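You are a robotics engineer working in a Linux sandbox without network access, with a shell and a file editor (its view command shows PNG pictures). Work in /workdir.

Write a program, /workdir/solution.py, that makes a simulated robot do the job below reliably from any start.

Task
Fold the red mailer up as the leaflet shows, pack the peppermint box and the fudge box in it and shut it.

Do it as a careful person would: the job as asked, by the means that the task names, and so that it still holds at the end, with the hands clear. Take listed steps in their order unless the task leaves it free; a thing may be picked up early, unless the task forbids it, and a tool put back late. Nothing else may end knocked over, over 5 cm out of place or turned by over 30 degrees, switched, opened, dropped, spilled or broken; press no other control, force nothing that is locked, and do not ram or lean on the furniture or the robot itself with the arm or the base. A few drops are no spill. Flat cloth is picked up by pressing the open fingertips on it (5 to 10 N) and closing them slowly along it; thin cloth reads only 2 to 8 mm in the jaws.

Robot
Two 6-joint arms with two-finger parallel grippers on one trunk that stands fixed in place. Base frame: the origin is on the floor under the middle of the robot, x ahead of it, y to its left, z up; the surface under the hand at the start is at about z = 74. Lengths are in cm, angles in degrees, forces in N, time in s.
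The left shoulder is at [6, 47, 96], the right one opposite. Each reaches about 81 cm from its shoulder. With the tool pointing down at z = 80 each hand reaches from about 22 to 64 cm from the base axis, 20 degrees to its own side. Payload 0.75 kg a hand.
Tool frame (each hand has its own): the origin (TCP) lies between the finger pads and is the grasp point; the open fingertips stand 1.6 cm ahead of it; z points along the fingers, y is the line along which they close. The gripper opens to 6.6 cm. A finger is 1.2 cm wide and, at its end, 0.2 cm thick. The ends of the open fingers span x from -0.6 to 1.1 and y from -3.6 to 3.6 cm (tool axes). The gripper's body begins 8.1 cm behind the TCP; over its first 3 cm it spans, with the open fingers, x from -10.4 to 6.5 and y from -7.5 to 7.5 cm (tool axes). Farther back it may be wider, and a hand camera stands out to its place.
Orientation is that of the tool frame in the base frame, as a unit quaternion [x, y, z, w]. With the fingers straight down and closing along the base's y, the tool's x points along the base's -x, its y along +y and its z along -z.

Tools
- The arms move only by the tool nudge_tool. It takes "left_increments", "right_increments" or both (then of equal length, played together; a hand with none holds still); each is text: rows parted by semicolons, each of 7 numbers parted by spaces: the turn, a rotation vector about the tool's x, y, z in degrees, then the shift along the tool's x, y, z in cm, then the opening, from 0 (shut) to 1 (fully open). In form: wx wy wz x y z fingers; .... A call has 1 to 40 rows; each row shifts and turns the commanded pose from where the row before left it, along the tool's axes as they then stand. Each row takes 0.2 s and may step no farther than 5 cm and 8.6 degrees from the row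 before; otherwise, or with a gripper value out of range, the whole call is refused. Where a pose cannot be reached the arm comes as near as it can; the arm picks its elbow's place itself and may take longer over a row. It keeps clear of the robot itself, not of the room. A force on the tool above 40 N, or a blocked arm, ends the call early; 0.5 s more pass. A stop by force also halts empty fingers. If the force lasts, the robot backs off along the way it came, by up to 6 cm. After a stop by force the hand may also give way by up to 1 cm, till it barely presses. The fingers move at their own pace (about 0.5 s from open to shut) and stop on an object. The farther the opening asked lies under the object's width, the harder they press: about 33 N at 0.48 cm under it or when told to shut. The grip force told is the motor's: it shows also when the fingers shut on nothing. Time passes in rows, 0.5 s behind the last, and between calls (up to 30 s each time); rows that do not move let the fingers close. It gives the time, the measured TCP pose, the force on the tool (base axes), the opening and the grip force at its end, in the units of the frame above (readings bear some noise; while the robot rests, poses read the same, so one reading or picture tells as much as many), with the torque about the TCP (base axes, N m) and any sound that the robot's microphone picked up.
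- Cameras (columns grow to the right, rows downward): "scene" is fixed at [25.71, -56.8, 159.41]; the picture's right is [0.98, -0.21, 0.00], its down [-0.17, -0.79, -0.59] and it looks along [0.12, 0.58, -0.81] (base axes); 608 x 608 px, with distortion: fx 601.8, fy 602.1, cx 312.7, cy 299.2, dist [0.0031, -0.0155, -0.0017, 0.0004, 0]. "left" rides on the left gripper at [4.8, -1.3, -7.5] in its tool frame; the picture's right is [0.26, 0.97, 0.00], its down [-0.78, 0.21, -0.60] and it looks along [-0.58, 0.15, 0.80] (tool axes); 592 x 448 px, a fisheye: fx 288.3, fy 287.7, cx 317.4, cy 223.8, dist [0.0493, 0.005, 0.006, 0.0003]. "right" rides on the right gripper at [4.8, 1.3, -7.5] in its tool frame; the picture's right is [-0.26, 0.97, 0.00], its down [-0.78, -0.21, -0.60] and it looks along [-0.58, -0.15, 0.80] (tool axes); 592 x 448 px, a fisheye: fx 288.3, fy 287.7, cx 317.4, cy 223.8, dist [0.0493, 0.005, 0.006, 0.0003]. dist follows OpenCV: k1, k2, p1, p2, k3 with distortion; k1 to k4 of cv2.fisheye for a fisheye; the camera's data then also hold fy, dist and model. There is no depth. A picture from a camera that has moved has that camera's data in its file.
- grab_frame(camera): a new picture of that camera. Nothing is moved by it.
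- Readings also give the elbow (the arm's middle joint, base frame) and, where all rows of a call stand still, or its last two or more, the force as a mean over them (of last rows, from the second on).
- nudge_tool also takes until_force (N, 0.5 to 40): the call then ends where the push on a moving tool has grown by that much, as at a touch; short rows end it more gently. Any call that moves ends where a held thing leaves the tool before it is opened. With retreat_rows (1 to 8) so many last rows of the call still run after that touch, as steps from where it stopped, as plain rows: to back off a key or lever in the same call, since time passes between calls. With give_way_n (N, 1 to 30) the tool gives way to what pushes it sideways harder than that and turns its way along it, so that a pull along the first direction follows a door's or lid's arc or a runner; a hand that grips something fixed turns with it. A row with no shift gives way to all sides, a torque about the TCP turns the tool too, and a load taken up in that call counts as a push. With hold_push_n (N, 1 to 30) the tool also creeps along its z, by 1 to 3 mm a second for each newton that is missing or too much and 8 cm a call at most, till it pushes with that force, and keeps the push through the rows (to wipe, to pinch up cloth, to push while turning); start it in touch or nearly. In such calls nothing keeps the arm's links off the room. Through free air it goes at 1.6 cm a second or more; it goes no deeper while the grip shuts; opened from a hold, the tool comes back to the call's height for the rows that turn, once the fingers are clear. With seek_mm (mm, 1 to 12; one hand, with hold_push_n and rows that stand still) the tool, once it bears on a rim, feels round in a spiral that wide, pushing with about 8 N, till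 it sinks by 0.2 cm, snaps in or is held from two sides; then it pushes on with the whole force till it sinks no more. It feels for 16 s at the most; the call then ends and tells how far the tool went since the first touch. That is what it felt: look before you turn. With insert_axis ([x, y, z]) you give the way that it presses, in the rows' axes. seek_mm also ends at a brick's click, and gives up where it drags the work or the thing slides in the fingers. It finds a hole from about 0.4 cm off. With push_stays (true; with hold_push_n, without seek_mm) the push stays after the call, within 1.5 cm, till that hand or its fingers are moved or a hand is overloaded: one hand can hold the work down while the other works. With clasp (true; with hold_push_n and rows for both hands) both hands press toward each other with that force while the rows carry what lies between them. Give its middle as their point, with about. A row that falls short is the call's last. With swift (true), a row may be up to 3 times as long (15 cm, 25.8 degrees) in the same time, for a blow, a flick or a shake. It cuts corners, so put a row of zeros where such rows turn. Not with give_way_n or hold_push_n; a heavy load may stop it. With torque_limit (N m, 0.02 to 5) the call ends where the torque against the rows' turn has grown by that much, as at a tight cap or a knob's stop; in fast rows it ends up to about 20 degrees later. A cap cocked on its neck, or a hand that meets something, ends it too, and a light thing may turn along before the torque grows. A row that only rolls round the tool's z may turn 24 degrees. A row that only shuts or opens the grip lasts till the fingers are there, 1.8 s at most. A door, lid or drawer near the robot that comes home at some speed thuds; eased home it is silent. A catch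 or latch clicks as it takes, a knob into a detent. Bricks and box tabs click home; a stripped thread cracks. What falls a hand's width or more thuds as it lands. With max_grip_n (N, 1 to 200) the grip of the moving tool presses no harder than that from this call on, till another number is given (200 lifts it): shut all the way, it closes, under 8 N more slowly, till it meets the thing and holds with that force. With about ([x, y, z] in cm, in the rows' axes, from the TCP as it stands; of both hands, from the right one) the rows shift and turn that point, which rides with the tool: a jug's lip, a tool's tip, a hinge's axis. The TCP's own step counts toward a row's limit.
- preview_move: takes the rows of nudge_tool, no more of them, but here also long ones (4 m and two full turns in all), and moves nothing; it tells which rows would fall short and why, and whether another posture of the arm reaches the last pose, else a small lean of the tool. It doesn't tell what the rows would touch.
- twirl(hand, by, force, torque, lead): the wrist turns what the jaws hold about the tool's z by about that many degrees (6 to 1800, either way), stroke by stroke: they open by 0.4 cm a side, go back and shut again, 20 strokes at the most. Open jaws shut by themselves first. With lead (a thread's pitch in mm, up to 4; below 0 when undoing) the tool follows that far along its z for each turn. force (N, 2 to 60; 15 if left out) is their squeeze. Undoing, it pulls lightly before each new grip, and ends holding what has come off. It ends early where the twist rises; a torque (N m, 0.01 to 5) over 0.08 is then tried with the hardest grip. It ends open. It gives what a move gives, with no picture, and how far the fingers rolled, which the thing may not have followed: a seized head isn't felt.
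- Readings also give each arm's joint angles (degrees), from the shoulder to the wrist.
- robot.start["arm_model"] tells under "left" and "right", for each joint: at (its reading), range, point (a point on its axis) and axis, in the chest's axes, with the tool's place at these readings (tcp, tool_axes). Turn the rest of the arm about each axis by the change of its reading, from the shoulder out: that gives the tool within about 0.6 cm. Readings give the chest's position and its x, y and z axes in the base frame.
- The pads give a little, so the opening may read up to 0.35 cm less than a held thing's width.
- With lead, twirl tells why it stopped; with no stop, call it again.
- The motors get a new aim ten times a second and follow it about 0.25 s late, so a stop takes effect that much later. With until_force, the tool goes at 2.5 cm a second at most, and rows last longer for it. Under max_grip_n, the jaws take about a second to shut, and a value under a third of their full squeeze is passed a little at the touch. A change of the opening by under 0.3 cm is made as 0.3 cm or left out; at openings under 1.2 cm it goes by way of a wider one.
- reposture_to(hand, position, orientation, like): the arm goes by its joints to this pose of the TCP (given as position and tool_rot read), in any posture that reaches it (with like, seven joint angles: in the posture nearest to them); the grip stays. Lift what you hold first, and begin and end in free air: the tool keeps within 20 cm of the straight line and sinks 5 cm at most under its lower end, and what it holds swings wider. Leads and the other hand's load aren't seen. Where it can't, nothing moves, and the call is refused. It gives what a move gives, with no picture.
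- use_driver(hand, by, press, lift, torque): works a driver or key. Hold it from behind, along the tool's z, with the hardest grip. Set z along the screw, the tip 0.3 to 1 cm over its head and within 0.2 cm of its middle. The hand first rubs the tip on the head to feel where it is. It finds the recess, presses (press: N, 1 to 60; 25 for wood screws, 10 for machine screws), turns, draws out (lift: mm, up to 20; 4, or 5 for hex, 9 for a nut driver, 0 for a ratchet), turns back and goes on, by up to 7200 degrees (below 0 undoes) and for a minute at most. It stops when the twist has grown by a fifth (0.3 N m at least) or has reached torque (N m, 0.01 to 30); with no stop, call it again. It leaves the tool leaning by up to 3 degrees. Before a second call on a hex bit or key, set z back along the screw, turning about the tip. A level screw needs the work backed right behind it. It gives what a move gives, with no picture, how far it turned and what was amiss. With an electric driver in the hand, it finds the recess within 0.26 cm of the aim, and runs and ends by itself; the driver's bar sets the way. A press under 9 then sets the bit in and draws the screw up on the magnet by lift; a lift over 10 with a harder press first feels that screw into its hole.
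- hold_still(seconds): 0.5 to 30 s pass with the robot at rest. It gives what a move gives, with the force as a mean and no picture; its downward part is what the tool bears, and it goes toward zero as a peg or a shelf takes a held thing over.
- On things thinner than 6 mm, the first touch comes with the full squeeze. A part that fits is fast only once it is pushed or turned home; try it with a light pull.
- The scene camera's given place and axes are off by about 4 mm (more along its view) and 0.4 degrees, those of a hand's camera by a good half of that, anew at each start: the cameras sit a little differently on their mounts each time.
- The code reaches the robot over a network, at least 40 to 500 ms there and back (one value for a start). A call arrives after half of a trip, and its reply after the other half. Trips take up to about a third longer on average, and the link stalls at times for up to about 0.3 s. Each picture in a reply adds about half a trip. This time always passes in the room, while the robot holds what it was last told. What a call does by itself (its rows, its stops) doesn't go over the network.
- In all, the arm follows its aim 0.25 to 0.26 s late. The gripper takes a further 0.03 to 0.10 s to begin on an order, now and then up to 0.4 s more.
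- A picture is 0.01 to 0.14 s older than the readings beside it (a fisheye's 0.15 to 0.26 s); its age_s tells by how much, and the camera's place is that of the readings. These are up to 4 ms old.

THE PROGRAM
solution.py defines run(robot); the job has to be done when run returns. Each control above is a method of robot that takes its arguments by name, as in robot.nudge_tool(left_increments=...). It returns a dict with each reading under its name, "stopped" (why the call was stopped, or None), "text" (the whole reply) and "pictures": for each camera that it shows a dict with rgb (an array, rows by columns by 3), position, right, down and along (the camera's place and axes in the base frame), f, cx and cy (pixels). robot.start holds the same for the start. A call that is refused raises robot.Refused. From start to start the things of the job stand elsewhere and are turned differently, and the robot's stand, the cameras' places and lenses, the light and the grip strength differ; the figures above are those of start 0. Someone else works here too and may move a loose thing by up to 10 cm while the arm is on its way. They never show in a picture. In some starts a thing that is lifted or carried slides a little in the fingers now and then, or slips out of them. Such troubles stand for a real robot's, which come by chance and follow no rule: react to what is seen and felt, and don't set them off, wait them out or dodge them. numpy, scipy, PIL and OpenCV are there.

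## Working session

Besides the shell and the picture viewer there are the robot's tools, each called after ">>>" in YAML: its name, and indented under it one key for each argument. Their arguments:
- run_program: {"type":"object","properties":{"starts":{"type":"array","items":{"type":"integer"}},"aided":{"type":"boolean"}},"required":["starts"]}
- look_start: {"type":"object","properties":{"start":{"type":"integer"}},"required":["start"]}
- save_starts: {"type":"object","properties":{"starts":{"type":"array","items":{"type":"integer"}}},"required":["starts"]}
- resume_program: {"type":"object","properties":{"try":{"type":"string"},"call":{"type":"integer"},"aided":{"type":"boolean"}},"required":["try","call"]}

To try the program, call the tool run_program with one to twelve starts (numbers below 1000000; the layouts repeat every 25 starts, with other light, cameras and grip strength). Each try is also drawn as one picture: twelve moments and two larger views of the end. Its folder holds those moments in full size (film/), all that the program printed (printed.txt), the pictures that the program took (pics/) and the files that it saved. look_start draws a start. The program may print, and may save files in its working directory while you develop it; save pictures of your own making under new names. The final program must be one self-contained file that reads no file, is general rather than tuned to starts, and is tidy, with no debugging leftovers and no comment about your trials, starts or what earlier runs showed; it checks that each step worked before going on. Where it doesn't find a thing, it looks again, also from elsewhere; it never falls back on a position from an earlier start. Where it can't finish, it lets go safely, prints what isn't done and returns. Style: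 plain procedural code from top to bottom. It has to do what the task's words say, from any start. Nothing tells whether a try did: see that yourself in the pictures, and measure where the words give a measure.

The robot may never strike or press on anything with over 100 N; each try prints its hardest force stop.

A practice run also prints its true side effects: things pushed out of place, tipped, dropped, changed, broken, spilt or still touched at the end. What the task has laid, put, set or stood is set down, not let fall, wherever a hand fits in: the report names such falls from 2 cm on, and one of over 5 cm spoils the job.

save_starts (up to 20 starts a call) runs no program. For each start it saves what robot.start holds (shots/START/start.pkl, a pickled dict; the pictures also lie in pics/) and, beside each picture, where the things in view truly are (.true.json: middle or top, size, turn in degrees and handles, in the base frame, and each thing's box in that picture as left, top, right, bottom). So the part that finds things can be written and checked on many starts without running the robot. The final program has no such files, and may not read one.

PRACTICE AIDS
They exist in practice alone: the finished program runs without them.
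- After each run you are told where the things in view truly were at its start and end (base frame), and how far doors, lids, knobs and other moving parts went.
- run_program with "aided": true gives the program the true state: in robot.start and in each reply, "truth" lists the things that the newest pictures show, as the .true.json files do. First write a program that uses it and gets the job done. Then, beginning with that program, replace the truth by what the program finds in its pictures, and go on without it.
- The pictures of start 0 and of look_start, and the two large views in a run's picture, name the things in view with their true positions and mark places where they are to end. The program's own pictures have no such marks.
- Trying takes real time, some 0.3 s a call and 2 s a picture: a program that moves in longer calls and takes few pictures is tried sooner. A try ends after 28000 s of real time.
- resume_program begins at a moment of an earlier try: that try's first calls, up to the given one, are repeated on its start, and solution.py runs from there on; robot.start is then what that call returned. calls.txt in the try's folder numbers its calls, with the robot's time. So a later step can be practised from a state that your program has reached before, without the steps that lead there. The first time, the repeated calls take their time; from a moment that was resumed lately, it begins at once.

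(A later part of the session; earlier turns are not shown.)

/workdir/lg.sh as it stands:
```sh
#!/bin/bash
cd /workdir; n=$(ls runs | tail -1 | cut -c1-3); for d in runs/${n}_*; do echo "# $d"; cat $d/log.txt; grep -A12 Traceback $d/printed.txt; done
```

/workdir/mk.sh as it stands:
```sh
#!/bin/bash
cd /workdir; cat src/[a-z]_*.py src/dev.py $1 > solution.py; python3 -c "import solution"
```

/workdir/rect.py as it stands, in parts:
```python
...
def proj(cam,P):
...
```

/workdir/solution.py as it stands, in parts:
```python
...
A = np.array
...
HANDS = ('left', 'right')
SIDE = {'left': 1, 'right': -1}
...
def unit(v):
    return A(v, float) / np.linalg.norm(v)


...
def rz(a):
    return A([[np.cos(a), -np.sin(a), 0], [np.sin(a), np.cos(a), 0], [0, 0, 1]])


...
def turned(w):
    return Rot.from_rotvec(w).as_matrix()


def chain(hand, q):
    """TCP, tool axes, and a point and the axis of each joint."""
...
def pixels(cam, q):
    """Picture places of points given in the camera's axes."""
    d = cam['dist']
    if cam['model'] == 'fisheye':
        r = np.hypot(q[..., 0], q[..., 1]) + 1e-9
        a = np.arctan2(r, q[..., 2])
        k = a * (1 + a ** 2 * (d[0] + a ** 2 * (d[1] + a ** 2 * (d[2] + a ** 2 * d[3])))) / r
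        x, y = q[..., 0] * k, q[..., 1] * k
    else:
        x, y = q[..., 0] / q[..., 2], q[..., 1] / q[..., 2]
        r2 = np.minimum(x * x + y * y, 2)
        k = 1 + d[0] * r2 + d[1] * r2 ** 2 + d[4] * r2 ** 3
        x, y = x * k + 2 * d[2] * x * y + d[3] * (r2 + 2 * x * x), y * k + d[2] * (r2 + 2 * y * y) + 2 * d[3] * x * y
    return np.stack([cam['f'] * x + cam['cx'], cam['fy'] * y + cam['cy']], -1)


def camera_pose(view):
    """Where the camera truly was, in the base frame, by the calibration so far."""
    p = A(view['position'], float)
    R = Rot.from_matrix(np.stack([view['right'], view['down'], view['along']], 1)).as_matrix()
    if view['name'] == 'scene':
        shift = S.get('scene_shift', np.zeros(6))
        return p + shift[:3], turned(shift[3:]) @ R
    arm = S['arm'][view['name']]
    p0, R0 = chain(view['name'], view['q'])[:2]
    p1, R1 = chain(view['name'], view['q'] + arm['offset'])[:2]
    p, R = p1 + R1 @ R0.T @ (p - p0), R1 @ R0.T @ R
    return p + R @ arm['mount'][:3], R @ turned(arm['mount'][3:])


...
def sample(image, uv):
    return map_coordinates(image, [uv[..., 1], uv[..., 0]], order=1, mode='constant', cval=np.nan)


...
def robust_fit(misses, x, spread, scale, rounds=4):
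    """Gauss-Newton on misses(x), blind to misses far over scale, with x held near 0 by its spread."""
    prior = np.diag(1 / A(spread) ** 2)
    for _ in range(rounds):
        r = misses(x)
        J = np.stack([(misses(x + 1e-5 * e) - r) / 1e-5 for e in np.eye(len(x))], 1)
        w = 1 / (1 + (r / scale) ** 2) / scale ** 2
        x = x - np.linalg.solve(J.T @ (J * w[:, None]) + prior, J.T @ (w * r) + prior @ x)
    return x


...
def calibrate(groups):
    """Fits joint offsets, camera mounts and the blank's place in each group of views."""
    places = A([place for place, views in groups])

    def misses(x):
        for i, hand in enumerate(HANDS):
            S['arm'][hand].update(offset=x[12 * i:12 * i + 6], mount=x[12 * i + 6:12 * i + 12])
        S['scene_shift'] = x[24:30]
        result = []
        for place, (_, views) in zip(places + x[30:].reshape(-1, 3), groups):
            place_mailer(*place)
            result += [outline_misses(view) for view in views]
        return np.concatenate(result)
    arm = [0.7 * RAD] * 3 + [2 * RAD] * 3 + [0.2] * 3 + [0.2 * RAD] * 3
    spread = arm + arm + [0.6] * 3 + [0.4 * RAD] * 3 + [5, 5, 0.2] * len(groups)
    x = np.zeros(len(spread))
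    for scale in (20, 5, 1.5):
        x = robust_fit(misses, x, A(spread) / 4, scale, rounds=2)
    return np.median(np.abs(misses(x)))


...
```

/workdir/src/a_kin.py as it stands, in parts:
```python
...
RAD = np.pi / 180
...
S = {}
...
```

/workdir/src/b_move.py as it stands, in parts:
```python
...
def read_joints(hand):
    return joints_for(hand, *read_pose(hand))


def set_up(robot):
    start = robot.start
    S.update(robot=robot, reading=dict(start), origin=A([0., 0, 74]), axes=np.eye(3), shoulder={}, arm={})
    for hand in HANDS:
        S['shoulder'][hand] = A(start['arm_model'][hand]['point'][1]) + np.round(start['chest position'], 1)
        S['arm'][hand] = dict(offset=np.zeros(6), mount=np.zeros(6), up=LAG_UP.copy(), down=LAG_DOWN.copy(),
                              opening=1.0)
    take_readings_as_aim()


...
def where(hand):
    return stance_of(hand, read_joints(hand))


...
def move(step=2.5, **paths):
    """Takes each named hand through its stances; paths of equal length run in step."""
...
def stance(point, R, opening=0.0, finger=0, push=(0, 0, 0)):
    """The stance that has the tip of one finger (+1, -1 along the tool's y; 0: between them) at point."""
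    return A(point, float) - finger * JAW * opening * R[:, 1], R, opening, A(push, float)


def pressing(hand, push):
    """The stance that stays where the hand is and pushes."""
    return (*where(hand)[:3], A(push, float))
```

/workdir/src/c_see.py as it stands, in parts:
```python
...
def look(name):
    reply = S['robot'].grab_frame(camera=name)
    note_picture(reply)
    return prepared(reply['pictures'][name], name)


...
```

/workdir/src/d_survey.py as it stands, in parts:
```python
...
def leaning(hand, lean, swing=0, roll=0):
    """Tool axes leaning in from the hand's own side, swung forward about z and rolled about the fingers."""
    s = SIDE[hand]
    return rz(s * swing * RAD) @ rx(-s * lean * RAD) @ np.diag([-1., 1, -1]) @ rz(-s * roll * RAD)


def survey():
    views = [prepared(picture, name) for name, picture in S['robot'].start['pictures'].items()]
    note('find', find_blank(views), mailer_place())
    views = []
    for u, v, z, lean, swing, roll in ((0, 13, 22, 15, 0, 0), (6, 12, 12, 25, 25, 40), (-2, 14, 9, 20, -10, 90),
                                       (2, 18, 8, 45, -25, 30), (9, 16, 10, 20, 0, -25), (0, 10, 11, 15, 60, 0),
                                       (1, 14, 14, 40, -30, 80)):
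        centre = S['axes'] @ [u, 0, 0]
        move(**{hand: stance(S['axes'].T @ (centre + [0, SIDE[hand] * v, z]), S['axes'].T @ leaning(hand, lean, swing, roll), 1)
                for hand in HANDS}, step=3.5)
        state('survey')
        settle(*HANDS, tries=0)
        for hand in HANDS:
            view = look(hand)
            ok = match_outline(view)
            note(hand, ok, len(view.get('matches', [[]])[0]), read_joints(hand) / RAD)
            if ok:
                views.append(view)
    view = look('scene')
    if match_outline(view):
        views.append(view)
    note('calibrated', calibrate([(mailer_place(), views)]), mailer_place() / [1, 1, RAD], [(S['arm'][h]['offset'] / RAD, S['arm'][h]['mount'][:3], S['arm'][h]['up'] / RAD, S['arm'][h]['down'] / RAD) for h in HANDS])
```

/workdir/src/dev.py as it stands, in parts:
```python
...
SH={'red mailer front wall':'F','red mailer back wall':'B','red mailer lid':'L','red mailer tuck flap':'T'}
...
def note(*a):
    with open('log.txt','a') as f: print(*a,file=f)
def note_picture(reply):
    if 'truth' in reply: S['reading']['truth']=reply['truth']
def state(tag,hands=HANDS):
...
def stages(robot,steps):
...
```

>>> resume_program:
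  try: "008_start7"
  call: 23
  aided: true

```text
start 7: the program ran to its end; ended at 115 s after 33 calls; force stops 0; side effects: post box front is still touched; post box left front ear is still touched; picture: runs/015_start7/film.png
truly, at the start (base frame, cm): red mailer middle [35.3, -4.2, 74.1], turned -81.0 degrees; peppermint box middle [45.3, 26.8, 74.8], turned -57.0 degrees; red mailer inside top [35.7, -4.2, 74.3], turned -81.0 degrees; fudge box middle [53.4, -30.3, 74.9], turned 10.0 degrees; red mailer right wall top middle [38.0, -20.5, 74.1], turned to 0.0 degrees (shut 90.0, open 0.0); red mailer right inner wall middle [38.6, -23.9, 74.1], turned to 0.0 degrees (shut 90.0, open 0.0); red mailer right outer wall middle [37.4, -17.1, 74.1], turned to -0.0 degrees (shut 90.0, open 0.0); red mailer right front ear middle [28.7, -17.5, 74.1], turned to -0.0 degrees (shut 90.0, open 0.0); red mailer right back ear middle [45.8, -14.7, 74.1], turned to 0.0 degrees (shut 90.0, open 0.0); red mailer left front ear middle [24.8, 6.2, 74.1], turned to -0.0 degrees (shut 90.0, open 0.0); red mailer left wall top middle [32.6, 12.0, 74.1], turned to 0.0 degrees (shut 90.0, open 0.0); red mailer left outer wall middle [33.2, 8.6, 74.1], turned to -0.0 degrees (shut 90.0, open 0.0); red mailer left inner wall middle [32.0, 15.4, 74.1], turned to 0.0 degrees (shut 90.0, open 0.0); red mailer front wall middle [26.6, -5.7, 74.1], turned to 0.0 degrees (shut 90.0, open 0.0); red mailer left back ear middle [41.9, 9.0, 74.1], turned to 0.0 degrees (shut 90.0, open 0.0); red mailer back wall middle [44.0, -2.8, 74.1], turned to -0.0 degrees (shut 90.0, open 0.0)
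truly, at the end (base frame, cm): red mailer middle [35.5, -3.9, 74.2], turned -81.0 degrees; peppermint box middle [45.3, 26.8, 74.8], turned -57.0 degrees; red mailer inside top [35.9, -3.8, 74.3], turned -81.0 degrees; fudge box middle [53.4, -30.3, 74.9], turned 10.0 degrees; red mailer front wall middle [26.9, -5.3, 74.1], turned to 0.0 degrees (shut 90.0, open 0.0); red mailer left front ear middle [25.6, 3.5, 76.6], turned to 102.9 degrees (shut 90.0, open 0.0); red mailer right front ear middle [28.9, -17.1, 74.2], turned to 0.0 degrees (shut 90.0, open 0.0); red mailer left outer wall middle [33.5, 8.9, 74.2], turned to 0.0 degrees (shut 90.0, open 0.0); red mailer left wall top middle [32.9, 12.4, 74.2], turned to -0.0 degrees (shut 90.0, open 0.0); red mailer right outer wall middle [37.6, -16.7, 74.2], turned to 0.0 degrees (shut 90.0, open 0.0); red mailer left inner wall middle [32.4, 15.8, 74.2], turned to -0.0 degrees (shut 90.0, open 0.0); red mailer back wall middle [44.3, -2.5, 74.2], turned to -0.0 degrees (shut 90.0, open 0.0); red mailer right wall top middle [38.2, -20.2, 74.2], turned to -0.0 degrees (shut 90.0, open 0.0); red mailer left back ear middle [42.2, 9.3, 74.2], turned to -0.0 degrees (shut 90.0, open 0.0); red mailer right back ear middle [46.0, -14.4, 74.2], turned to -0.0 degrees (shut 90.0, open 0.0); red mailer right inner wall middle [38.7, -23.6, 74.2], turned to -0.0 degrees (shut 90.0, open 0.0)
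truly, parts that move: red mailer right wall top turns from 90 (shut) to 0 (open) degrees: 0 at the start, 0 to 0 on the way, -0 at the end; red mailer right inner wall turns from 90 (shut) to 0 (open) degrees: 0 at the start, 0 to 0 on the way, -0 at the end; red mailer right outer wall turns from 90 (shut) to 0 (open) degrees: -0 at the start, -0 to -0 on the way, 0 at the end; red mailer right front ear turns from 90 (shut) to 0 (open) degrees: -0 at the start, -0 to -0 on the way, 0 at the end; red mailer right back ear turns from 90 (shut) to 0 (open) degrees: 0 at the start, 0 to 0 on the way, -0 at the end; red mailer left front ear turns from 90 (shut) to 0 (open) degrees: -0 at the start, -0 to 169.4 on the way, 102.9 at the end; red mailer left wall top turns from 90 (shut) to 0 (open) degrees: 0 at the start, 0 to 0 on the way, -0 at the end; red mailer left outer wall turns from 90 (shut) to 0 (open) degrees: -0 at the start, -0 to -0 on the way, 0 at the end
```

```bash
cd /workdir && ./lg.sh
```

```text
# runs/015_start7
over M(0.1,-0.1,0.1,y-0,t0) |l -8.2,13.7,1.1 e-0.0,0.1,0.0 f5 |r -8.0,-0.9,0.9 e0.2,0.1,-0.1 f13 
down M(0.2,-0.1,0.2,y-0,t0) |l -8.3,13.8,0.6 e-0.1,0.2,0.2 f12 |r -7.8,-0.8,0.5 e0.4,0.2,0.1 f9 
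hold M(0.2,-0.1,0.1,y-0,t0) |l -8.3,13.8,0.6 e-0.1,0.2,0.2 f12 |r -7.7,-0.7,0.4 e0.1,0.1,-0.1 f24 
press M(0.2,-0.1,0.1,y-0,t0) |l -8.1,13.0,0.6 e0.1,0.0,0.1 f16 |r -7.7,-0.7,0.4 e0.1,0.1,-0.1 f24 
press M(0.2,-0.1,0.2,y-0,t0) |l -8.1,13.0,0.6 e0.1,0.1,0.1 f22 |r -7.7,-0.7,0.4 e0.1,0.1,-0.1 f26 
arc20 M(0.2,-0.1,0.2,y-0,t0) lfe=14 |l -8.1,12.8,2.0 e0.1,0.3,-0.4 f15 
arc40 M(0.2,-0.1,0.2,y-0,t0) lfe=36 |l -8.1,12.0,3.7 e0.1,0.4,-0.3 f17 
arc50 M(0.2,-0.1,0.2,y-0,t0) lfe=45 |l -8.1,11.5,4.3 e0.1,0.5,-0.3 f17 
rel M(0.2,-0.1,0.2,y-0,t0) lfe=18 |l -8.1,15.0,4.5 e0.1,-0.1,0.0 f16 
stop ['left hand out of reach, approached as far as the arm can']
under M(0.2,0.0,0.2,y-0,t0) lfe=18 |l -8.1,16.4,1.5 e0.0,0.0,0.0 f12 
a45 M(0.3,0.0,0.2,y-0,t0) lfe=53 |l -8.1,12.9,3.0 e0.1,-0.1,-0.3 f10 
   back M(0.3,0.0,0.2,y-0,t0) lfe=26 
a60 M(0.3,0.0,0.2,y-0,t0) lfe=65 |l -8.3,11.9,3.6 e-0.1,-0.1,-0.4 f11 
   back M(0.3,0.0,0.2,y-0,t0) lfe=31 
a75 M(0.3,0.0,0.2,y-0,t0) lfe=82 |l -8.3,10.8,3.9 e-0.1,-0.1,-0.4 f14 
   back M(0.3,0.0,0.2,y-0,t0) lfe=40 
a90 M(0.3,0.0,0.2,y-0,t0) lfe=98 |l -8.2,9.6,4.0 e-0.0,-0.1,-0.3 f14 
   back M(0.3,0.0,0.2,y-0,t0) lfe=49 
a105 M(0.3,0.0,0.2,y-0,t0) lfe=114 |l -8.2,8.5,4.0 e0.0,-0.1,-0.3 f14 
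   back M(0.3,0.1,0.2,y-0,t0) lfe=58 
a120 M(0.3,0.1,0.2,y-0,t0) lfe=128 |l -8.2,7.6,3.6 e-0.0,-0.0,-0.3 f14 
   back M(0.3,0.1,0.2,y-0,t0) lfe=65 
a135 M(0.3,0.1,0.2,y-0,t0) lfe=143 |l -8.2,6.5,2.9 e-0.0,-0.2,-0.4 f14 
   back M(0.3,0.1,0.2,y-0,t0) lfe=74 
a150 M(0.3,0.1,0.2,y-0,t0) lfe=157 |l -8.2,5.8,2.2 e-0.0,-0.2,-0.3 f15 
   back M(0.3,0.1,0.2,y-0,t0) lfe=90 
a165 M(0.3,0.1,0.2,y-0,t0) lfe=169 |l -8.2,5.4,1.2 e-0.0,-0.1,-0.3 f14 
   back M(0.3,0.1,0.2,y-0,t0) lfe=105 
wait M(0.3,0.1,0.2,y-0,t0) lfe=103 
wait M(0.3,0.1,0.2,y-0,t0) lfe=103 
== test done, call 56, t=115 M(0.3,0.1,0.2,y-0,t0) lfe=103 |l -8.2,9.3,4.3 e0.0,-0.0,-0.0 f7 |r -7.5,-0.5,0.4 e0.1,0.1,0.0 f18 
```

```bash
cd /workdir
cat > exp.py <<'E'
u=-8.2
def lift():
    RL=leaning('left',15); RR=leaning('right',40,-10)
    L=lambda v,z,p=(0,0,0): stance([u,v,z],RL,0.6,1,p)
    move(left=L(15.5,1.5),right=stance([u,-1,1.8],RR)); look('scene')
    move(left=L(15.5,0.6),right=stance([u,-1,1.0],RR),step=0.3)
    move(left=L(15.5,-0.05),right=stance([u,-1,0.4],RR),step=0.1)
    move(right=pressing('right',[0,0,-10]),step=0.05)
    move(left=L(14.9,0.05,[0,-3,-1]),step=0.15)
    move(left=L(14.85,0.05,[0,-8,0]),step=0.03)
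    arc=lambda a: L(9.49+5.33*np.cos(a*RAD),0.05+5.33*np.sin(a*RAD),[0,-8*np.cos(a*RAD),-8*np.sin(a*RAD)])
    move(left=[arc(b) for b in range(5,51,5)],step=0.7); state('arc',['left'])
    move(left=L(17,4),step=0.7); state('rel',['left'])
def test():
    RL=leaning('left',38)
    P=lambda a,r: stance([u,9.49+r*np.cos(a*RAD)+0.25*np.sin(a*RAD),0.15+r*np.sin(a*RAD)-0.25*np.cos(a*RAD)],RL)
    Q=lambda a: P(a,np.interp(a,[8,60,90],[5,4.6,4.2]))
    def go(a,b,tag=''):
        move(left=[Q(x) for x in np.linspace(a,b,int(abs(a-b)/10)+2)],step=1.2); state(f'{tag}{b}',[])
    def wait(t): S['reading'].update(S['robot'].hold_still(seconds=t)); state(f'wait{t}',[])
    move(left=[P(20,8),P(8,7),P(8,5)],step=1.5); state('under',['left'])
    go(8,110); go(110,30); wait(5)
    go(30,110); go(110,30); go(30,110); go(110,30)
    go(30,110); wait(30); go(110,30); wait(20)
    go(30,165); move(left=pressing('left',[0,0,-6]),step=0.05); state('x'); move(left=Q(172),step=0.2); state('y'); go(165,50); wait(5)
    move(left=[P(50,8),P(90,8),P(130,8),P(130,4.2)],step=2)
    RL=leaning('left',0)
    go(130,60); go(60,110); go(110,10); go(10,110)
def run(robot): stages(robot,[survey,lift,test])
E
./mk.sh exp.py
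```

```text
(no output)
```

>>> resume_program:
  try: "008_start7"
  call: 23
  aided: true

```text
start 7: the program ran to its end; ended at 161 s after 33 calls; force stops 0; side effects: post box front is still touched; picture: runs/016_start7/film.png
truly, at the start (base frame, cm): red mailer middle [35.3, -4.2, 74.1], turned -81.0 degrees; peppermint box middle [45.3, 26.8, 74.8], turned -57.0 degrees; red mailer inside top [35.7, -4.2, 74.3], turned -81.0 degrees; fudge box middle [53.4, -30.3, 74.9], turned 10.0 degrees; red mailer right wall top middle [38.0, -20.5, 74.1], turned to 0.0 degrees (shut 90.0, open 0.0); red mailer right inner wall middle [38.6, -23.9, 74.1], turned to 0.0 degrees (shut 90.0, open 0.0); red mailer right outer wall middle [37.4, -17.1, 74.1], turned to -0.0 degrees (shut 90.0, open 0.0); red mailer right front ear middle [28.7, -17.5, 74.1], turned to -0.0 degrees (shut 90.0, open 0.0); red mailer right back ear middle [45.8, -14.7, 74.1], turned to 0.0 degrees (shut 90.0, open 0.0); red mailer left front ear middle [24.8, 6.2, 74.1], turned to -0.0 degrees (shut 90.0, open 0.0); red mailer left wall top middle [32.6, 12.0, 74.1], turned to 0.0 degrees (shut 90.0, open 0.0); red mailer left outer wall middle [33.2, 8.6, 74.1], turned to -0.0 degrees (shut 90.0, open 0.0); red mailer left inner wall middle [32.0, 15.4, 74.1], turned to 0.0 degrees (shut 90.0, open 0.0); red mailer front wall middle [26.6, -5.7, 74.1], turned to 0.0 degrees (shut 90.0, open 0.0); red mailer left back ear middle [41.9, 9.0, 74.1], turned to 0.0 degrees (shut 90.0, open 0.0); red mailer back wall middle [44.0, -2.8, 74.1], turned to -0.0 degrees (shut 90.0, open 0.0)
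truly, at the end (base frame, cm): red mailer middle [35.6, -3.9, 74.2], turned -81.0 degrees; peppermint box middle [45.3, 26.8, 74.8], turned -57.0 degrees; red mailer inside top [36.0, -3.8, 74.3], turned -81.0 degrees; fudge box middle [53.4, -30.3, 74.9], turned 10.0 degrees; red mailer front wall middle [26.9, -5.3, 74.1], turned to 0.0 degrees (shut 90.0, open 0.0); red mailer left front ear middle [25.2, 6.1, 75.6], turned to 36.7 degrees (shut 90.0, open 0.0); red mailer right front ear middle [28.9, -17.1, 74.2], turned to 0.0 degrees (shut 90.0, open 0.0); red mailer left outer wall middle [33.5, 9.0, 74.2], turned to 0.0 degrees (shut 90.0, open 0.0); red mailer left wall top middle [32.9, 12.4, 74.2], turned to -0.0 degrees (shut 90.0, open 0.0); red mailer right outer wall middle [37.6, -16.7, 74.2], turned to 0.0 degrees (shut 90.0, open 0.0); red mailer left inner wall middle [32.4, 15.8, 74.2], turned to -0.0 degrees (shut 90.0, open 0.0); red mailer back wall middle [44.3, -2.5, 74.2], turned to -0.1 degrees (shut 90.0, open 0.0); red mailer right wall top middle [38.2, -20.1, 74.2], turned to -0.0 degrees (shut 90.0, open 0.0); red mailer left back ear middle [42.2, 9.4, 74.2], turned to -0.0 degrees (shut 90.0, open 0.0); red mailer right back ear middle [46.0, -14.3, 74.2], turned to -0.0 degrees (shut 90.0, open 0.0); red mailer right inner wall middle [38.7, -23.5, 74.2], turned to -0.0 degrees (shut 90.0, open 0.0)
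truly, parts that move: red mailer right wall top turns from 90 (shut) to 0 (open) degrees: 0 at the start, 0 to 0 on the way, -0 at the end; red mailer right inner wall turns from 90 (shut) to 0 (open) degrees: 0 at the start, 0 to 0 on the way, -0 at the end; red mailer right outer wall turns from 90 (shut) to 0 (open) degrees: -0 at the start, -0 to -0 on the way, 0 at the end; red mailer right front ear turns from 90 (shut) to 0 (open) degrees: -0 at the start, -0 to -0 on the way, 0 at the end; red mailer right back ear turns from 90 (shut) to 0 (open) degrees: 0 at the start, 0 to 0 on the way, -0 at the end; red mailer left front ear turns from 90 (shut) to 0 (open) degrees: -0 at the start, -0 to 172 on the way, 36.7 at the end; red mailer left wall top turns from 90 (shut) to 0 (open) degrees: 0 at the start, 0 to 0 on the way, -0 at the end; red mailer left outer wall turns from 90 (shut) to 0 (open) degrees: -0 at the start, -0 to -0 on the way, 0 at the end
```

```bash
cd /workdir && ./lg.sh | sed 's/M([^)]*)//'
```

```text
# runs/016_start7
arc  lfe=48 |l -8.1,11.3,4.5 e0.1,0.3,-0.1 f17 
rel  lfe=20 |l -8.1,15.0,4.6 e0.1,-0.1,0.1 f15 
== lift done, call 33, t=46  lfe=20 |l -8.1,15.1,4.6 e0.1,-0.0,0.0 f15 |r -7.7,-0.6,0.4 e0.1,0.1,-0.1 f21 
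under  lfe=15 |l -8.2,14.9,0.3 e-0.0,0.4,-0.2 f21 
110  lfe=115 
30  lfe=58 
wait5  lfe=58 
110  lfe=115 
30  lfe=61 
110  lfe=115 
30  lfe=63 
110  lfe=115 
wait30  lfe=119 
30  lfe=70 
wait20  lfe=70 
165  lfe=166 
x  lfe=166 |l -8.2,5.4,1.5 e0.0,-0.0,-0.0 f3 |r -7.5,-0.5,0.4 e0.3,0.3,-0.1 f16 
y  lfe=172 |l -8.1,5.2,1.1 e0.1,-0.1,0.1 f14 |r -7.5,-0.5,0.4 e0.3,0.3,-0.1 f16 
50  lfe=96 
wait5  lfe=96 
60  lfe=57 
110  lfe=76 
10  lfe=6 
110  lfe=37 
== test done, call 56, t=161  lfe=37 |l -8.0,8.2,4.2 e0.2,-0.0,0.0 f18 |r -7.5,-0.5,0.4 e0.3,0.3,-0.1 f16 
```

```bash
cd /workdir
cat rect.py | head -30; python3 - <<'E'
import pickle,numpy as np,json,glob
for i in range(25):
    s=pickle.load(open(f'/workdir/shots/{i}/start.pkl','rb'))
    T={}
    for f in glob.glob(f'/workdir/shots/{i}/pics/*.true.json'):
        d=json.load(open(f)); d=d if isinstance(d,list) else d['things']
        for t in d: T[t['name']]=t
    g=lambda n: (T[n]['centre'][:2],T[n]['yaw']+(90 if 'mail' in n else 0)) if n in T else None
    print(i,np.round(s['pictures']['scene']['position']),g('red mailer'),g('peppermint box'),g('fudge box'))
E
```

```text
import json,pickle,numpy as np,cv2,sys
def proj(cam,P):
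    R=np.array([cam['right'],cam['down'],cam['along']]);q=(P-np.array(cam['position']))@R.T
    x=q[...,0]/q[...,2];y=q[...,1]/q[...,2];d=cam['dist']
    if cam['model']=='fisheye':
        r=np.hypot(q[...,0],q[...,1])+1e-9;th=np.arctan2(r,q[...,2]);td=th*(1+d[0]*th**2+d[1]*th**4+d[2]*th**6+d[3]*th**8)
        x=q[...,0]/r*td;y=q[...,1]/r*td
    else:
        r2=x*x+y*y;k=1+d[0]*r2+d[1]*r2**2+d[4]*r2**3
        x,y=x*k+2*d[2]*x*y+d[3]*(r2+2*x*x),y*k+d[2]*(r2+2*y*y)+2*d[3]*x*y
    return np.stack([cam['f']*x+cam['cx'],cam['fy']*y+cam['cy']],-1)
if __name__=='__main__':
    i=7
    d=pickle.load(open(f'shots/{i}/start.pkl','rb'));cam=d['pictures']['scene']
    T={t['name']:t for t in json.load(open(f'shots/{i}/pics/000_scene.true.json'))['things']}
    c=np.array(T['red mailer']['centre']);c[2]=74.3
    v=np.array(T['red mailer left inner wall']['handles'][0])-np.array(T['red mailer right inner wall']['handles'][0]); v/=np.linalg.norm(v);u=np.array([v[1],-v[0],0])
    s=28
    U,V=np.meshgrid(np.arange(32,-14,-1/s),np.arange(26,-26,-1/s),indexing='ij')
    uv=proj(cam,c+U[...,None]*u+V[...,None]*v).astype(np.float32)
    im=cv2.remap(cam['rgb'][...,::-1],uv[...,0],uv[...,1],cv2.INTER_CUBIC)
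    for a in range(-10,32,5): cv2.line(im,(0,int((32-a)*s)),(25,int((32-a)*s)),(0,0,0)); cv2.putText(im,str(a),(28,int((32-a)*s)),0,.5,(0,0,0))
    for a in range(-25,26,5): cv2.line(im,(int((26-a)*s),0),(int((26-a)*s),25),(0,0,0)); cv2.putText(im,str(a),(int((26-a)*s),40),0,.5,(0,0,0))
    cv2.imwrite('pics/rect.png',im)
0 [ 26. -57. 159.] ([31.7, -3.4], -8.0) ([57.1, 24.1], 10.0) ([39.4, -33.9], 30.0)
1 [-19. -50. 190.] ([30.8, -4.9], -18.0) ([52.7, 33.0], 54.0) ([49.6, -28.3], -165.0)
2 [ -26. -125.  176.] ([32.2, -0.3], 8.0) ([49.8, 35.8], 2.0) ([32.8, -33.4], -76.0)
3 [ 17.  60. 145.] ([34.1, 1.4], 24.0) ([46.4, 27.3], 42.0) ([35.1, -32.0], -132.0)
4 [ 18.  -7. 186.] ([31.0, -7.3], 30.0) ([33.6, 28.5], 134.0) ([25.6, -47.7], -54.0)
5 [  0.  36. 164.] ([32.1, -2.2], 29.0) ([39.0, 27.7], 39.0) ([33.1, -41.6], -71.0)
6 [ 15. -68. 137.] ([36.2, 6.0], -9.0) ([55.4, 28.0], 163.0) ([46.2, -30.6], 29.0)
7 [ 15. -70. 138.] ([35.3, -4.2], 9.0) ([45.3, 26.8], -57.0) ([53.4, -30.3], 10.0)
8 [  4. -82. 139.] ([33.4, -6.8], -3.0) ([28.7, 28.8], -50.0) ([24.2, -44.9], -22.0)
9 [-48. -85. 210.] ([31.9, 6.9], 7.0) ([38.8, 36.2], 104.0) ([29.4, -35.4], -71.0)
10 [ 12.   7. 188.] ([32.6, -1.6], -8.0) ([40.9, 43.0], -106.0) ([30.5, -36.5], 171.0)
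11 [ 29.  49. 158.] ([36.5, -3.1], 6.0) ([37.0, 24.2], -179.0) ([53.1, -33.5], 152.0)
12 [-44. -90. 199.] ([30.1, -2.6], -9.0) ([48.9, 26.4], 149.0) ([39.5, -31.3], 167.0)
13 [ -3.  -2. 179.] ([30.1, 7.6], 39.0) ([34.8, 46.8], -135.0) ([29.4, -29.9], -11.0)
14 [ 10. -72. 150.] ([31.3, -9.8], -7.0) ([42.7, 34.6], -171.0) ([36.5, -45.9], -171.0)
15 [ 14. -74. 141.] ([35.5, -8.2], 21.0) ([45.2, 34.8], -130.0) ([52.9, -36.2], 13.0)
16 [ -53. -165.  192.] ([32.5, -5.1], -28.0) ([49.8, 25.4], 111.0) ([46.8, -32.9], -81.0)
17 [-37. -77. 221.] ([32.5, -5.6], -19.0) ([37.2, 38.3], 143.0) ([34.6, -39.0], 150.0)
18 [ 18.   8. 185.] ([26.7, 2.4], 24.0) ([47.8, 40.5], 7.0) ([52.3, -30.0], 149.0)
19 [ -61. -109.  180.] ([31.6, 7.1], -19.0) ([38.3, 47.4], -6.0) ([43.9, -38.4], 65.0)
20 [  2.   5. 180.] ([29.0, -4.7], 15.0) ([33.4, 33.4], 53.0) ([29.1, -46.6], 76.0)
21 [ -0. -52. 157.] ([34.5, -4.3], -18.0) ([50.7, 25.3], -5.0) ([41.9, -41.0], 161.0)
22 [ 13. -63. 156.] ([37.0, 1.9], -34.0) ([44.7, 35.5], 37.0) ([35.9, -36.9], -146.0)
23 [ 13. -25. 176.] ([36.5, -3.9], -31.0) ([49.6, 34.3], -177.0) ([51.7, -36.4], -45.0)
24 [-19. -76. 185.] ([34.5, -5.9], 24.0) ([28.9, 25.2], 26.0) ([39.6, -42.0], -126.0)
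```

```bash
cd /workdir && cat > t.py <<'E'
import pickle,numpy as np,cv2
from rect import proj
ims=[]
for i in (7,11,3,8):
    cam=pickle.load(open(f'shots/{i}/start.pkl','rb'))['pictures']['scene']
    im=cam['rgb'][...,::-1].astype(np.float32)/255
    im=np.ascontiguousarray((im**0.55*255).astype(np.uint8))
    for (x,z),c in (((17,83),(0,0,255)),((17,74),(0,255,0)),((14,83),(255,0,0))):
        P=np.array([[x,y,z] for y in np.arange(-40,41,5)],float)
        for p in proj(cam,P): cv2.circle(im,tuple(int(a) for a in p),1,c,-1)
    ims.append(im)
cv2.imwrite('pics/t.png',np.vstack([np.hstack(ims[:2]),np.hstack(ims[2:])]))
E
python3 t.py
```

```text
(no output)
```

View /workdir/pics/t.png

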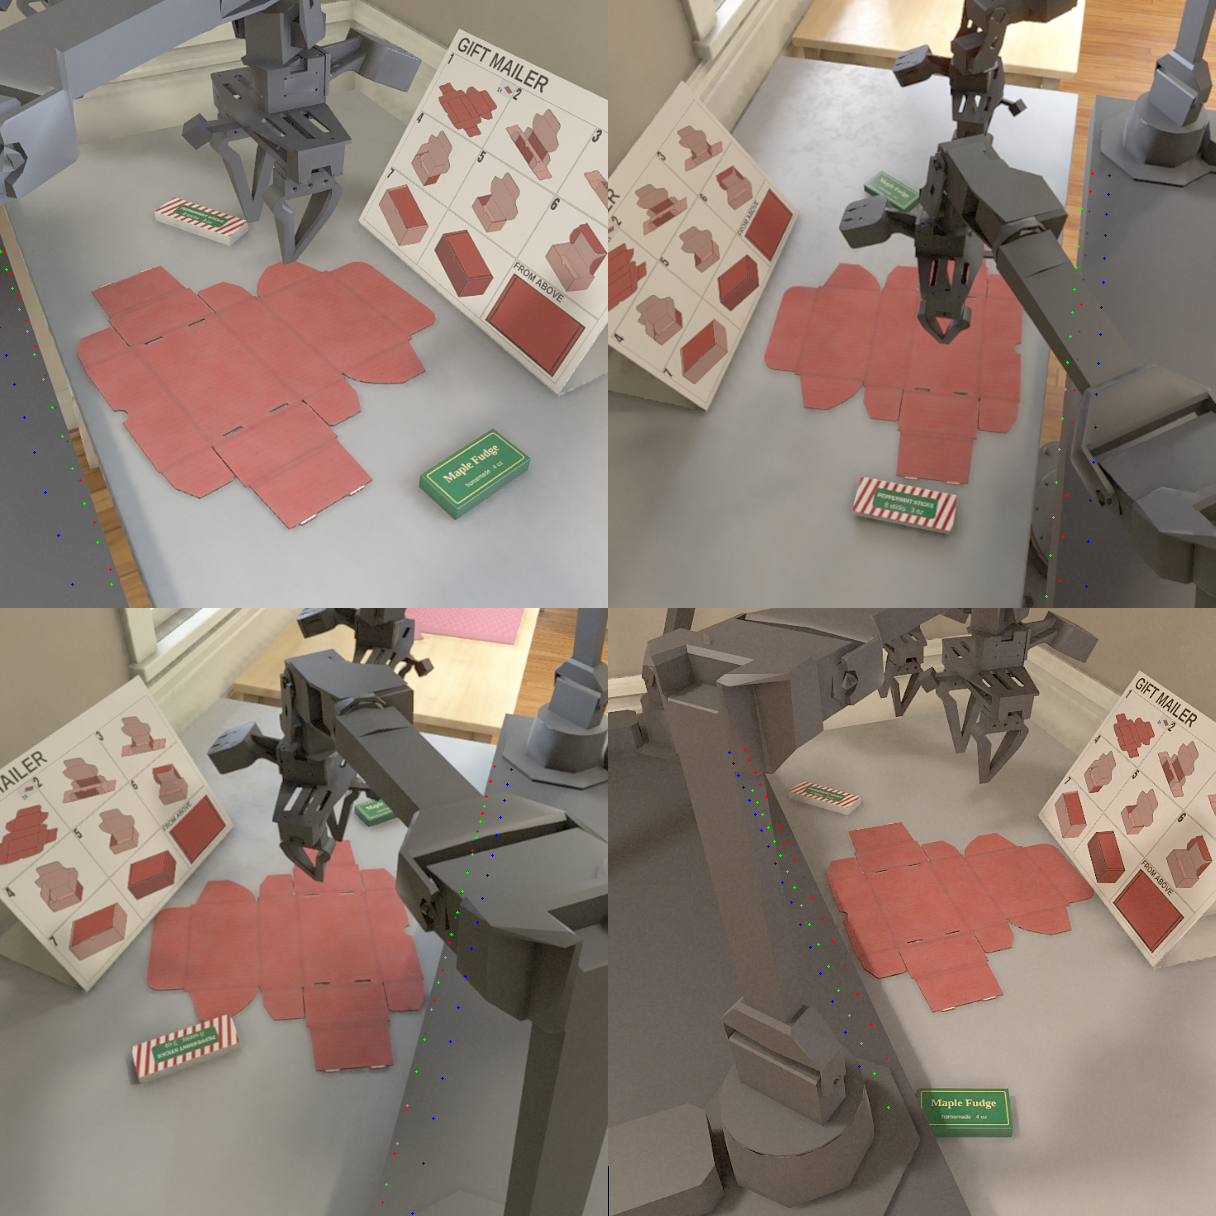

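```bash
cd /workdir && cp src/c_see.py old/c_see_v1.py && cat > src/c_see.py <<'E'
# ---------------------------------------------------------------- the mailer's shape
CARD = 0.3
FLOOR, WALL, EAR, SIDE_WALL, WING = 5.65, 6.31, 9.49, 9.82, 8.7


def both_halves(points):
    return points + [(u, -v) for u, v in points[::-1]]


def panel_table():
    """For each panel of the flat blank: its parent, a point of its crease, its outward direction, its outline."""
    table = {'floor': (None, (0, 0), (1, 0), both_halves([(-FLOOR, SIDE_WALL), (FLOOR, SIDE_WALL)])),
             'front': ('floor', (-FLOOR, 0), (-1, 0), both_halves([(-11.97, 9.7), (-FLOOR, 9.7)])),
             'back': ('floor', (FLOOR, 0), (1, 0), both_halves([(FLOOR, 9.7), (11.96, 9.7)])),
             'lid': ('back', (11.96, 0), (1, 0), both_halves([(11.96, 8.9), (23, 8.9)])),
             'flap': ('lid', (23, 0), (1, 0),
                      both_halves([(23, 8.36), (26.75, 8.35), (27.56, 7.99), (28.48, 7.18), (28.8, 6.37)]))}
    ear = [(5.95, EAR), (5.95, 14.4), (6.3, 14.87), (10.17, 14.87), (11.57, 12.45), (11.76, 9.81), (11.76, EAR)]
    wing = [(12.1, WING), (12.34, 9.82), (12.95, 11), (13.94, 12.2), (16.82, 14.25), (20.44, 14.23), (22.41, WING)]
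    for hand, s in SIDE.items():
        for name, parent, crease, outline in (
                ('front ear', 'front', EAR, [(-u, v) for u, v in ear]), ('back ear', 'back', EAR, ear),
                ('wing', 'lid', WING, wing),
                ('outer', 'floor', SIDE_WALL, [(-5.84, SIDE_WALL), (-5.81, 16.13), (5.81, 16.13), (5.84, SIDE_WALL)]),
                ('top', hand + ' outer', 16.13, [(-5.42, 16.13), (-5.4, 16.8), (5.4, 16.8), (5.42, 16.13)]),
                ('inner', hand + ' top', 16.8, [(-5.38, 16.8), (-5.12, 23.07), (5.12, 23.07), (5.38, 16.8)])):
            table[hand + ' ' + name] = parent, (0, s * crease), (0, s), [(u, s * v) for u, v in outline]
    return table


def rim_of(outline):
    """Points round a panel's two faces, and the rim's direction at each."""
    points, ways = [], []
    for a, b in zip(A(outline), np.roll(outline, -1, 0)):
        n = int(np.linalg.norm(b - a) / 0.5) + 1
        points += [a + (b - a) * i / n for i in range(n)]
        ways += [unit(b - a) * (0 < i < n and n > 2) for i in range(n)]
    return (A([[*p, z] for z in (0, CARD) for p in points]), A([[*w, 0] for z in (0, CARD) for w in ways]))


PANELS = panel_table()
RIMS = {name: rim_of(PANELS[name][3]) for name in PANELS}


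def panel_frames(fold):
    """Turn and shift of each panel from its place in the flat blank, for crease angles in degrees."""
    frames = {None: (np.eye(3), np.zeros(3))}
    for name, (parent, crease, outward, _) in PANELS.items():
        R0, t0 = frames[parent]
        R, pivot = turned(A([outward[1], -outward[0], 0]) * fold.get(name, 0) * RAD), A([*crease, CARD / 2])
        frames[name] = R0 @ R, t0 + R0 @ (pivot - R @ pivot)
    return frames


def on_panel(name, point, **changed):
    """Where a point of the flat blank is, with the creases as known or as changed."""
    R, t = panel_frames({**S['fold'], **changed})[name]
    return R @ A(point, float) + t


def rim_points(fold):
    frames = panel_frames(fold)
    return (np.vstack([points @ frames[name][0].T + frames[name][1] for name, (points, _) in RIMS.items()]),
            np.vstack([ways @ frames[name][0].T for name, (_, ways) in RIMS.items()]))


def place_mailer(x, y, angle):
    S['origin'], S['axes'] = A([x, y, S['origin'][2]]), rz(angle)


def mailer_place():
    return A([*S['origin'][:2], np.arctan2(S['axes'][1, 0], S['axes'][0, 0])])


# ---------------------------------------------------------------- seeing
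def pixels(cam, q):
    """Picture places of points given in the camera's axes."""
    d = cam['dist']
    if cam['model'] == 'fisheye':
        r = np.hypot(q[..., 0], q[..., 1]) + 1e-9
        a = np.arctan2(r, q[..., 2])
        b = np.minimum(a, 1.5) ** 2
        k = a * (1 + b * (d[0] + b * (d[1] + b * (d[2] + b * d[3])))) / r
        x, y = q[..., 0] * k, q[..., 1] * k
    else:
        x, y = q[..., 0] / q[..., 2], q[..., 1] / q[..., 2]
        r2 = np.minimum(x * x + y * y, 2)
        k = 1 + d[0] * r2 + d[1] * r2 ** 2 + d[4] * r2 ** 3
        x, y = x * k + 2 * d[2] * x * y + d[3] * (r2 + 2 * x * x), y * k + d[2] * (r2 + 2 * y * y) + 2 * d[3] * x * y
    return np.stack([cam['f'] * x + cam['cx'], cam['fy'] * y + cam['cy']], -1)


def camera_pose(view):
    """Where the camera truly was, in the base frame, by the calibration so far."""
    p = A(view['position'], float)
    R = Rot.from_matrix(np.stack([view['right'], view['down'], view['along']], 1)).as_matrix()
    if view['name'] == 'scene':
        shift = S['scene_shift']
        return p + shift[:3], turned(shift[3:]) @ R
    arm = S['arm'][view['name']]
    p0, R0 = chain(view['name'], view['q'])[:2]
    p1, R1 = chain(view['name'], view['q'] + arm['offset'])[:2]
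    p, R = p1 + R1 @ R0.T @ (p - p0), R1 @ R0.T @ R
    return p + R @ arm['mount'][:3], R @ turned(arm['mount'][3:])


def camera_at_mailer(view):
    p, R = camera_pose(view)
    return S['axes'].T @ (p - S['origin']), S['axes'].T @ R


def prepared(picture, name):
    """The picture with maps of what is red and of what is too light to be the robot."""
    view = dict(picture, name=name, q=None if name == 'scene' else read_joints(name))
    rgb = view['rgb'].astype(np.float32)
    view['red'] = cv2.GaussianBlur((rgb[..., 0] - np.maximum(rgb[..., 1], 0.9 * rgb[..., 2])) / (rgb[..., 0] + 25),
                                   (0, 0), 0.7)
    grey, card = rgb.mean(2), view['red'] > 0.35
    view['light'] = (grey > 0.75 * (np.median(grey[card]) if card.any() else 70)).astype(np.float32)
    view['votes'] = np.where(view['red'] > 0.33, 1, -view['light'] * (view['red'] < 0.25))
    return view


def look(name):
    reply = S['robot'].grab_frame(camera=name)
    note_picture(reply)
    return prepared(reply['pictures'][name], name)


def sample(image, uv):
    return map_coordinates(image, [uv[..., 1], uv[..., 0]], order=1, mode='constant', cval=np.nan)


def find_blank(views):
    """Slides the flat blank's shape over a plan of what is red; returns how well it fits."""
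    cell = 0.5
    X, Y = np.meshgrid(np.arange(-10, 90, cell), np.arange(-60, 60, cell), indexing='ij')
    table = np.stack([X, Y, np.full(X.shape, S['origin'][2] + CARD)], -1)
    votes = np.zeros(X.shape, np.float32)
    for view in views:
        p, R = camera_pose(view)
        q = (table - p) @ R
        votes += (q[..., 2] > 1) * np.nan_to_num(sample(view['votes'], pixels(view, q)))
    votes = np.clip(votes, -1, 1)
    best = (-np.inf,)
    for angle in np.arange(-180, 180, 3) * RAD:
        shape = np.zeros((133, 133), np.float32)
        for panel in PANELS.values():
            cv2.fillPoly(shape, [np.round((panel[3] @ rz(angle)[:2, :2].T)[:, ::-1] / cell + 66).astype(np.int32)], 1)
        shape = 2 * shape - cv2.dilate(shape, np.ones((9, 9)))
        score = cv2.matchTemplate(votes, shape, cv2.TM_CCORR) / np.abs(shape).sum()
        i, j = np.unravel_index(score.argmax(), score.shape)
        best = max(best, (score[i, j], X[i + 66, 0], Y[0, j + 66], angle))
    place_mailer(*best[1:])
    return best[0]


def drawn(view, uv):
    """The mailer's shape in the picture, from the picture places of its rim points."""
    mask, first = np.zeros(view['red'].shape, np.uint8), 0
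    for points, _ in RIMS.values():
        under, over = np.round(uv[first:first + len(points)] * 16).astype(np.int32).reshape(2, -1, 2)
        first += len(points)
        for shape in ([under], [over], [under, over]):
            cv2.fillPoly(mask, shape, 1, shift=4)
    return mask.astype(np.float32)


def red_edges(view, p, R, reach):
    """Rim points that stand against the background, where red ends near each, and the edge's normal."""
    points, ways = rim_points(S['fold'])
    uv = pixels(view, (points - p) @ R)
    mask = drawn(view, uv)
    along = pixels(view, (points + 0.05 * ways - p) @ R) - uv
    n = along[:, ::-1] * [1, -1] / (np.linalg.norm(along, axis=1)[:, None] + 1e-9)
    n *= np.sign(sample(mask, uv - 2 * n) - sample(mask, uv + 2 * n))[:, None]
    n = np.nan_to_num(n)
    chosen = np.flatnonzero((sample(mask, uv + 1.5 * n) < 0.3) & (sample(mask, uv + 5 * n) < 0.1)
                            & (sample(mask, uv - 4 * n) > 0.9))
    uv, n = uv[chosen], n[chosen]
    s = np.arange(-reach - 3, reach + 3.01, 0.5)
    lines = uv[:, None] + s[None, :, None] * n[:, None]
    red, light = sample(view['red'], lines), np.nan_to_num(sample(view['light'], lines))
    drop = np.nan_to_num(red[:, :-8] - red[:, 8:]) * (light[:, 8:] > 0.5) * (np.nan_to_num(red[:, :-8]) > 0.3)
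    i, j = np.arange(len(uv)), np.argmax(drop * (1 - 0.3 * np.abs(s[4:-4]) / (reach + 3)), 1)
    near = red[i[:, None], np.clip(j[:, None] + np.arange(-1, 10), 0, len(s) - 1)]
    share = np.clip((near - near[:, -1:]) / (near[:, :1] - near[:, -1:] + 1e-9), 0, 1)
    offset = s[j + 4] - 2.75 + 0.5 * share.sum(1)
    found = (drop[i, j] > 0.2) & np.isfinite(offset)
    return chosen[found], (uv + np.nan_to_num(offset)[:, None] * n)[found], n[found]


def edge_misses(view, p, R, points):
    chosen, uv, n = view['edges']
    return ((pixels(view, (points[chosen] - p) @ R) - uv) * n).sum(1)


def robust_fit(misses, x, spread, scale, rounds=4):
    """Gauss-Newton on misses(x), blind to misses far over scale, with x held near 0 by its spread."""
    prior = np.diag(1 / A(spread) ** 2)
    for _ in range(rounds):
        r = misses(x)
        J = np.stack([(misses(x + 1e-5 * e) - r) / 1e-5 for e in np.eye(len(x))], 1)
        w = 1 / (1 + (r / scale) ** 2) / scale ** 2
        x = x - np.linalg.solve(J.T @ (J * w[:, None]) + prior, J.T @ (w * r) + prior @ x)
    return x


def match_blank(view):
    """Fits the camera's pose to the flat blank and keeps the edges that agree; False if too few do."""
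    p, R = camera_at_mailer(view)
    points, x = rim_points(S['fold'])[0], np.zeros(6)

    def misses(x):
        return edge_misses(view, p + x[:3], turned(x[3:]) @ R, points)
    for reach in (36, 30, 20, 12, 8, 5, 3, 3):
        view['edges'] = red_edges(view, p + x[:3], turned(x[3:]) @ R, reach)
        if len(view['edges'][0]) < 30:
            return False
        x = robust_fit(misses, x, [1.5, 1.5, 1, 0.06, 0.06, 0.06], reach / 4)
    close = np.abs(misses(x)) < 0.8
    view['edges'] = [column[close] for column in view['edges']]
    return close.sum() >= 70 and close.mean() > 0.7


def calibrate(groups):
    """Fits joint offsets, camera mounts and the blank's place in each group of views."""
    places, points = A([place for place, views in groups]), rim_points(S['fold'])[0]

    def misses(x):
        for i, hand in enumerate(HANDS):
            S['arm'][hand].update(offset=x[12 * i:12 * i + 6], mount=x[12 * i + 6:12 * i + 12])
        S['scene_shift'] = x[24:30]
        result = []
        for place, (_, views) in zip(places + x[30:].reshape(-1, 3), groups):
            place_mailer(*place)
            result += [edge_misses(view, *camera_at_mailer(view), points) for view in views]
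        return np.concatenate(result)
    arm = [0.7 * RAD] * 3 + [2 * RAD] * 3 + [0.2] * 3 + [0.2 * RAD] * 3
    spread = arm + arm + [0.6] * 3 + [0.4 * RAD] * 3 + [5, 5, 0.2] * len(groups)
    x = np.zeros(len(spread))
    for scale in (20, 5, 1.5):
        x = robust_fit(misses, x, A(spread) / 4, scale, rounds=2)
    return np.median(np.abs(misses(x)))


def overlap(views, fold):
    """How much red, less background, the mailer's shape covers with these crease angles."""
    points, score = rim_points(fold)[0], 0
    for view in views:
        p, R = camera_at_mailer(view)
        score += (drawn(view, pixels(view, (points - p) @ R)) * view['votes']).sum()
    return score


def scan(views, name, angles):
    """Sets a crease to the angle that suits the pictures best."""
    S['fold'][name] = max(angles, key=lambda angle: overlap(views, {**S['fold'], name: angle}))


def fit_mailer(views, creases=(), reaches=(24, 16, 10, 6, 4, 3)):
    """Fits the mailer's place and the named creases to the pictures; returns the share of edges that agree."""
    place, fold = mailer_place(), dict(S['fold'])
    cameras = [camera_pose(view) for view in views]

    def misses(x):
        place_mailer(*(place + x[:3]))
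        S['fold'].update({name: fold[name] + change / RAD for name, change in zip(creases, x[3:])})
        points = rim_points(S['fold'])[0] @ S['axes'].T + S['origin']
        return np.concatenate([edge_misses(view, *camera, points) for view, camera in zip(views, cameras)])
    x = np.zeros(3 + len(creases))
    for reach in reaches:
        for view in views:
            view['edges'] = red_edges(view, *camera_at_mailer(view), reach)
        x = robust_fit(misses, x, [0.4, 0.4, 0.03] + [0.06] * len(creases), max(reach / 4, 1.2), rounds=3)
        close = np.abs(misses(x)) < 2
    return close.sum() / (len(close) + 10)


E
python3 - <<'E'
s=open('/workdir/src/b_move.py').read()
s=s.replace("shoulder={}, arm={})","shoulder={}, arm={},\n             scene_shift=np.zeros(6), fold=dict.fromkeys(PANELS, 0))")
open('/workdir/src/b_move.py','w').write(s)
s=open('/workdir/src/d_survey.py').read()
s=s.replace("match_outline","match_blank").replace("len(view.get('matches', [[]])[0]), read_joints(hand) / RAD","len(view['edges'][0])").replace("        state('survey')\n","")
s=s.replace("[(S['arm'][h]['offset'] / RAD, S['arm'][h]['mount'][:3], S['arm'][h]['up'] / RAD, S['arm'][h]['down'] / RAD) for h in HANDS]","[S['arm'][h]['offset'] / RAD for h in HANDS]")
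s=s.replace("            ok = match_blank(view)\n            note(hand, ok, len(view['edges'][0]))\n            if ok:","            if match_blank(view):")
s=s.replace("note('calibrated',","note('calibrated', [len(v['edges'][0]) for v in views],")
open('/workdir/src/d_survey.py','w').write(s)
s=open('/workdir/src/dev.py').read()
s+='''
MY={'front':'F','back':'B','lid':'L','flap':'T'}
for s_,a_ in(('left','l'),('right','r')):
    for n_,b_ in (('front ear','fe'),('back ear','be'),('outer','o'),('top','t'),('inner','i'),('wing','w')): MY[f'{s_} {n_}']=a_+b_
def belief(tag):
    note(tag,'place',mailer_place()/[1,1,RAD],' '.join(f'{MY[k]}={v:.0f}' for k,v in S['fold'].items() if abs(v)>0.9))
def true_fold():
    inv={v:k for k,v in MY.items()}
    return {inv[SH[t['name']]]:t['now'] for t in S['reading'].get('truth',[]) if t['name'] in SH}
def overlay(view,name=None):
    im=np.ascontiguousarray(view['rgb'][...,::-1]); p,R=camera_at_mailer(view)
    for q in pixels(view,(rim_points(S['fold'])[0]-p)@R):
        if np.all(np.abs(q)<2000): cv2.circle(im,(int(round(q[0])),int(round(q[1]))),0,(0,255,255),-1)
    for q in (view['edges'][1] if 'edges' in view else []): cv2.circle(im,(int(round(q[0])),int(round(q[1]))),1,(255,80,0),-1)
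    if name: cv2.imwrite(name,im)
    return im
def keep(tag,views):
    pickle.dump(dict(S={k:v for k,v in S.items() if k!='robot'},views=[{k:v for k,v in w.items() if k not in('red','light','votes')} for w in views]),open('v_%s_%.0f.pkl'%(tag.replace(' ','_'),S['reading']['clock']),'wb'))
'''
open('/workdir/src/dev.py','w').write(s)
E
cat > t.py <<'E'
import pickle
from solution import *
for n in (0,7):
    d=pickle.load(open(f'runs/007_start{n}/cal.pkl','rb'))
    print(type(d), (d.keys() if isinstance(d,dict) else (len(d), type(d[0]), d[0].keys() if isinstance(d[0],dict) else len(d[0]))))
E
./mk.sh exp.py; python3 t.py
```

```text
<class 'dict'> dict_keys(['data', 'start'])
<class 'dict'> dict_keys(['data', 'start'])
```

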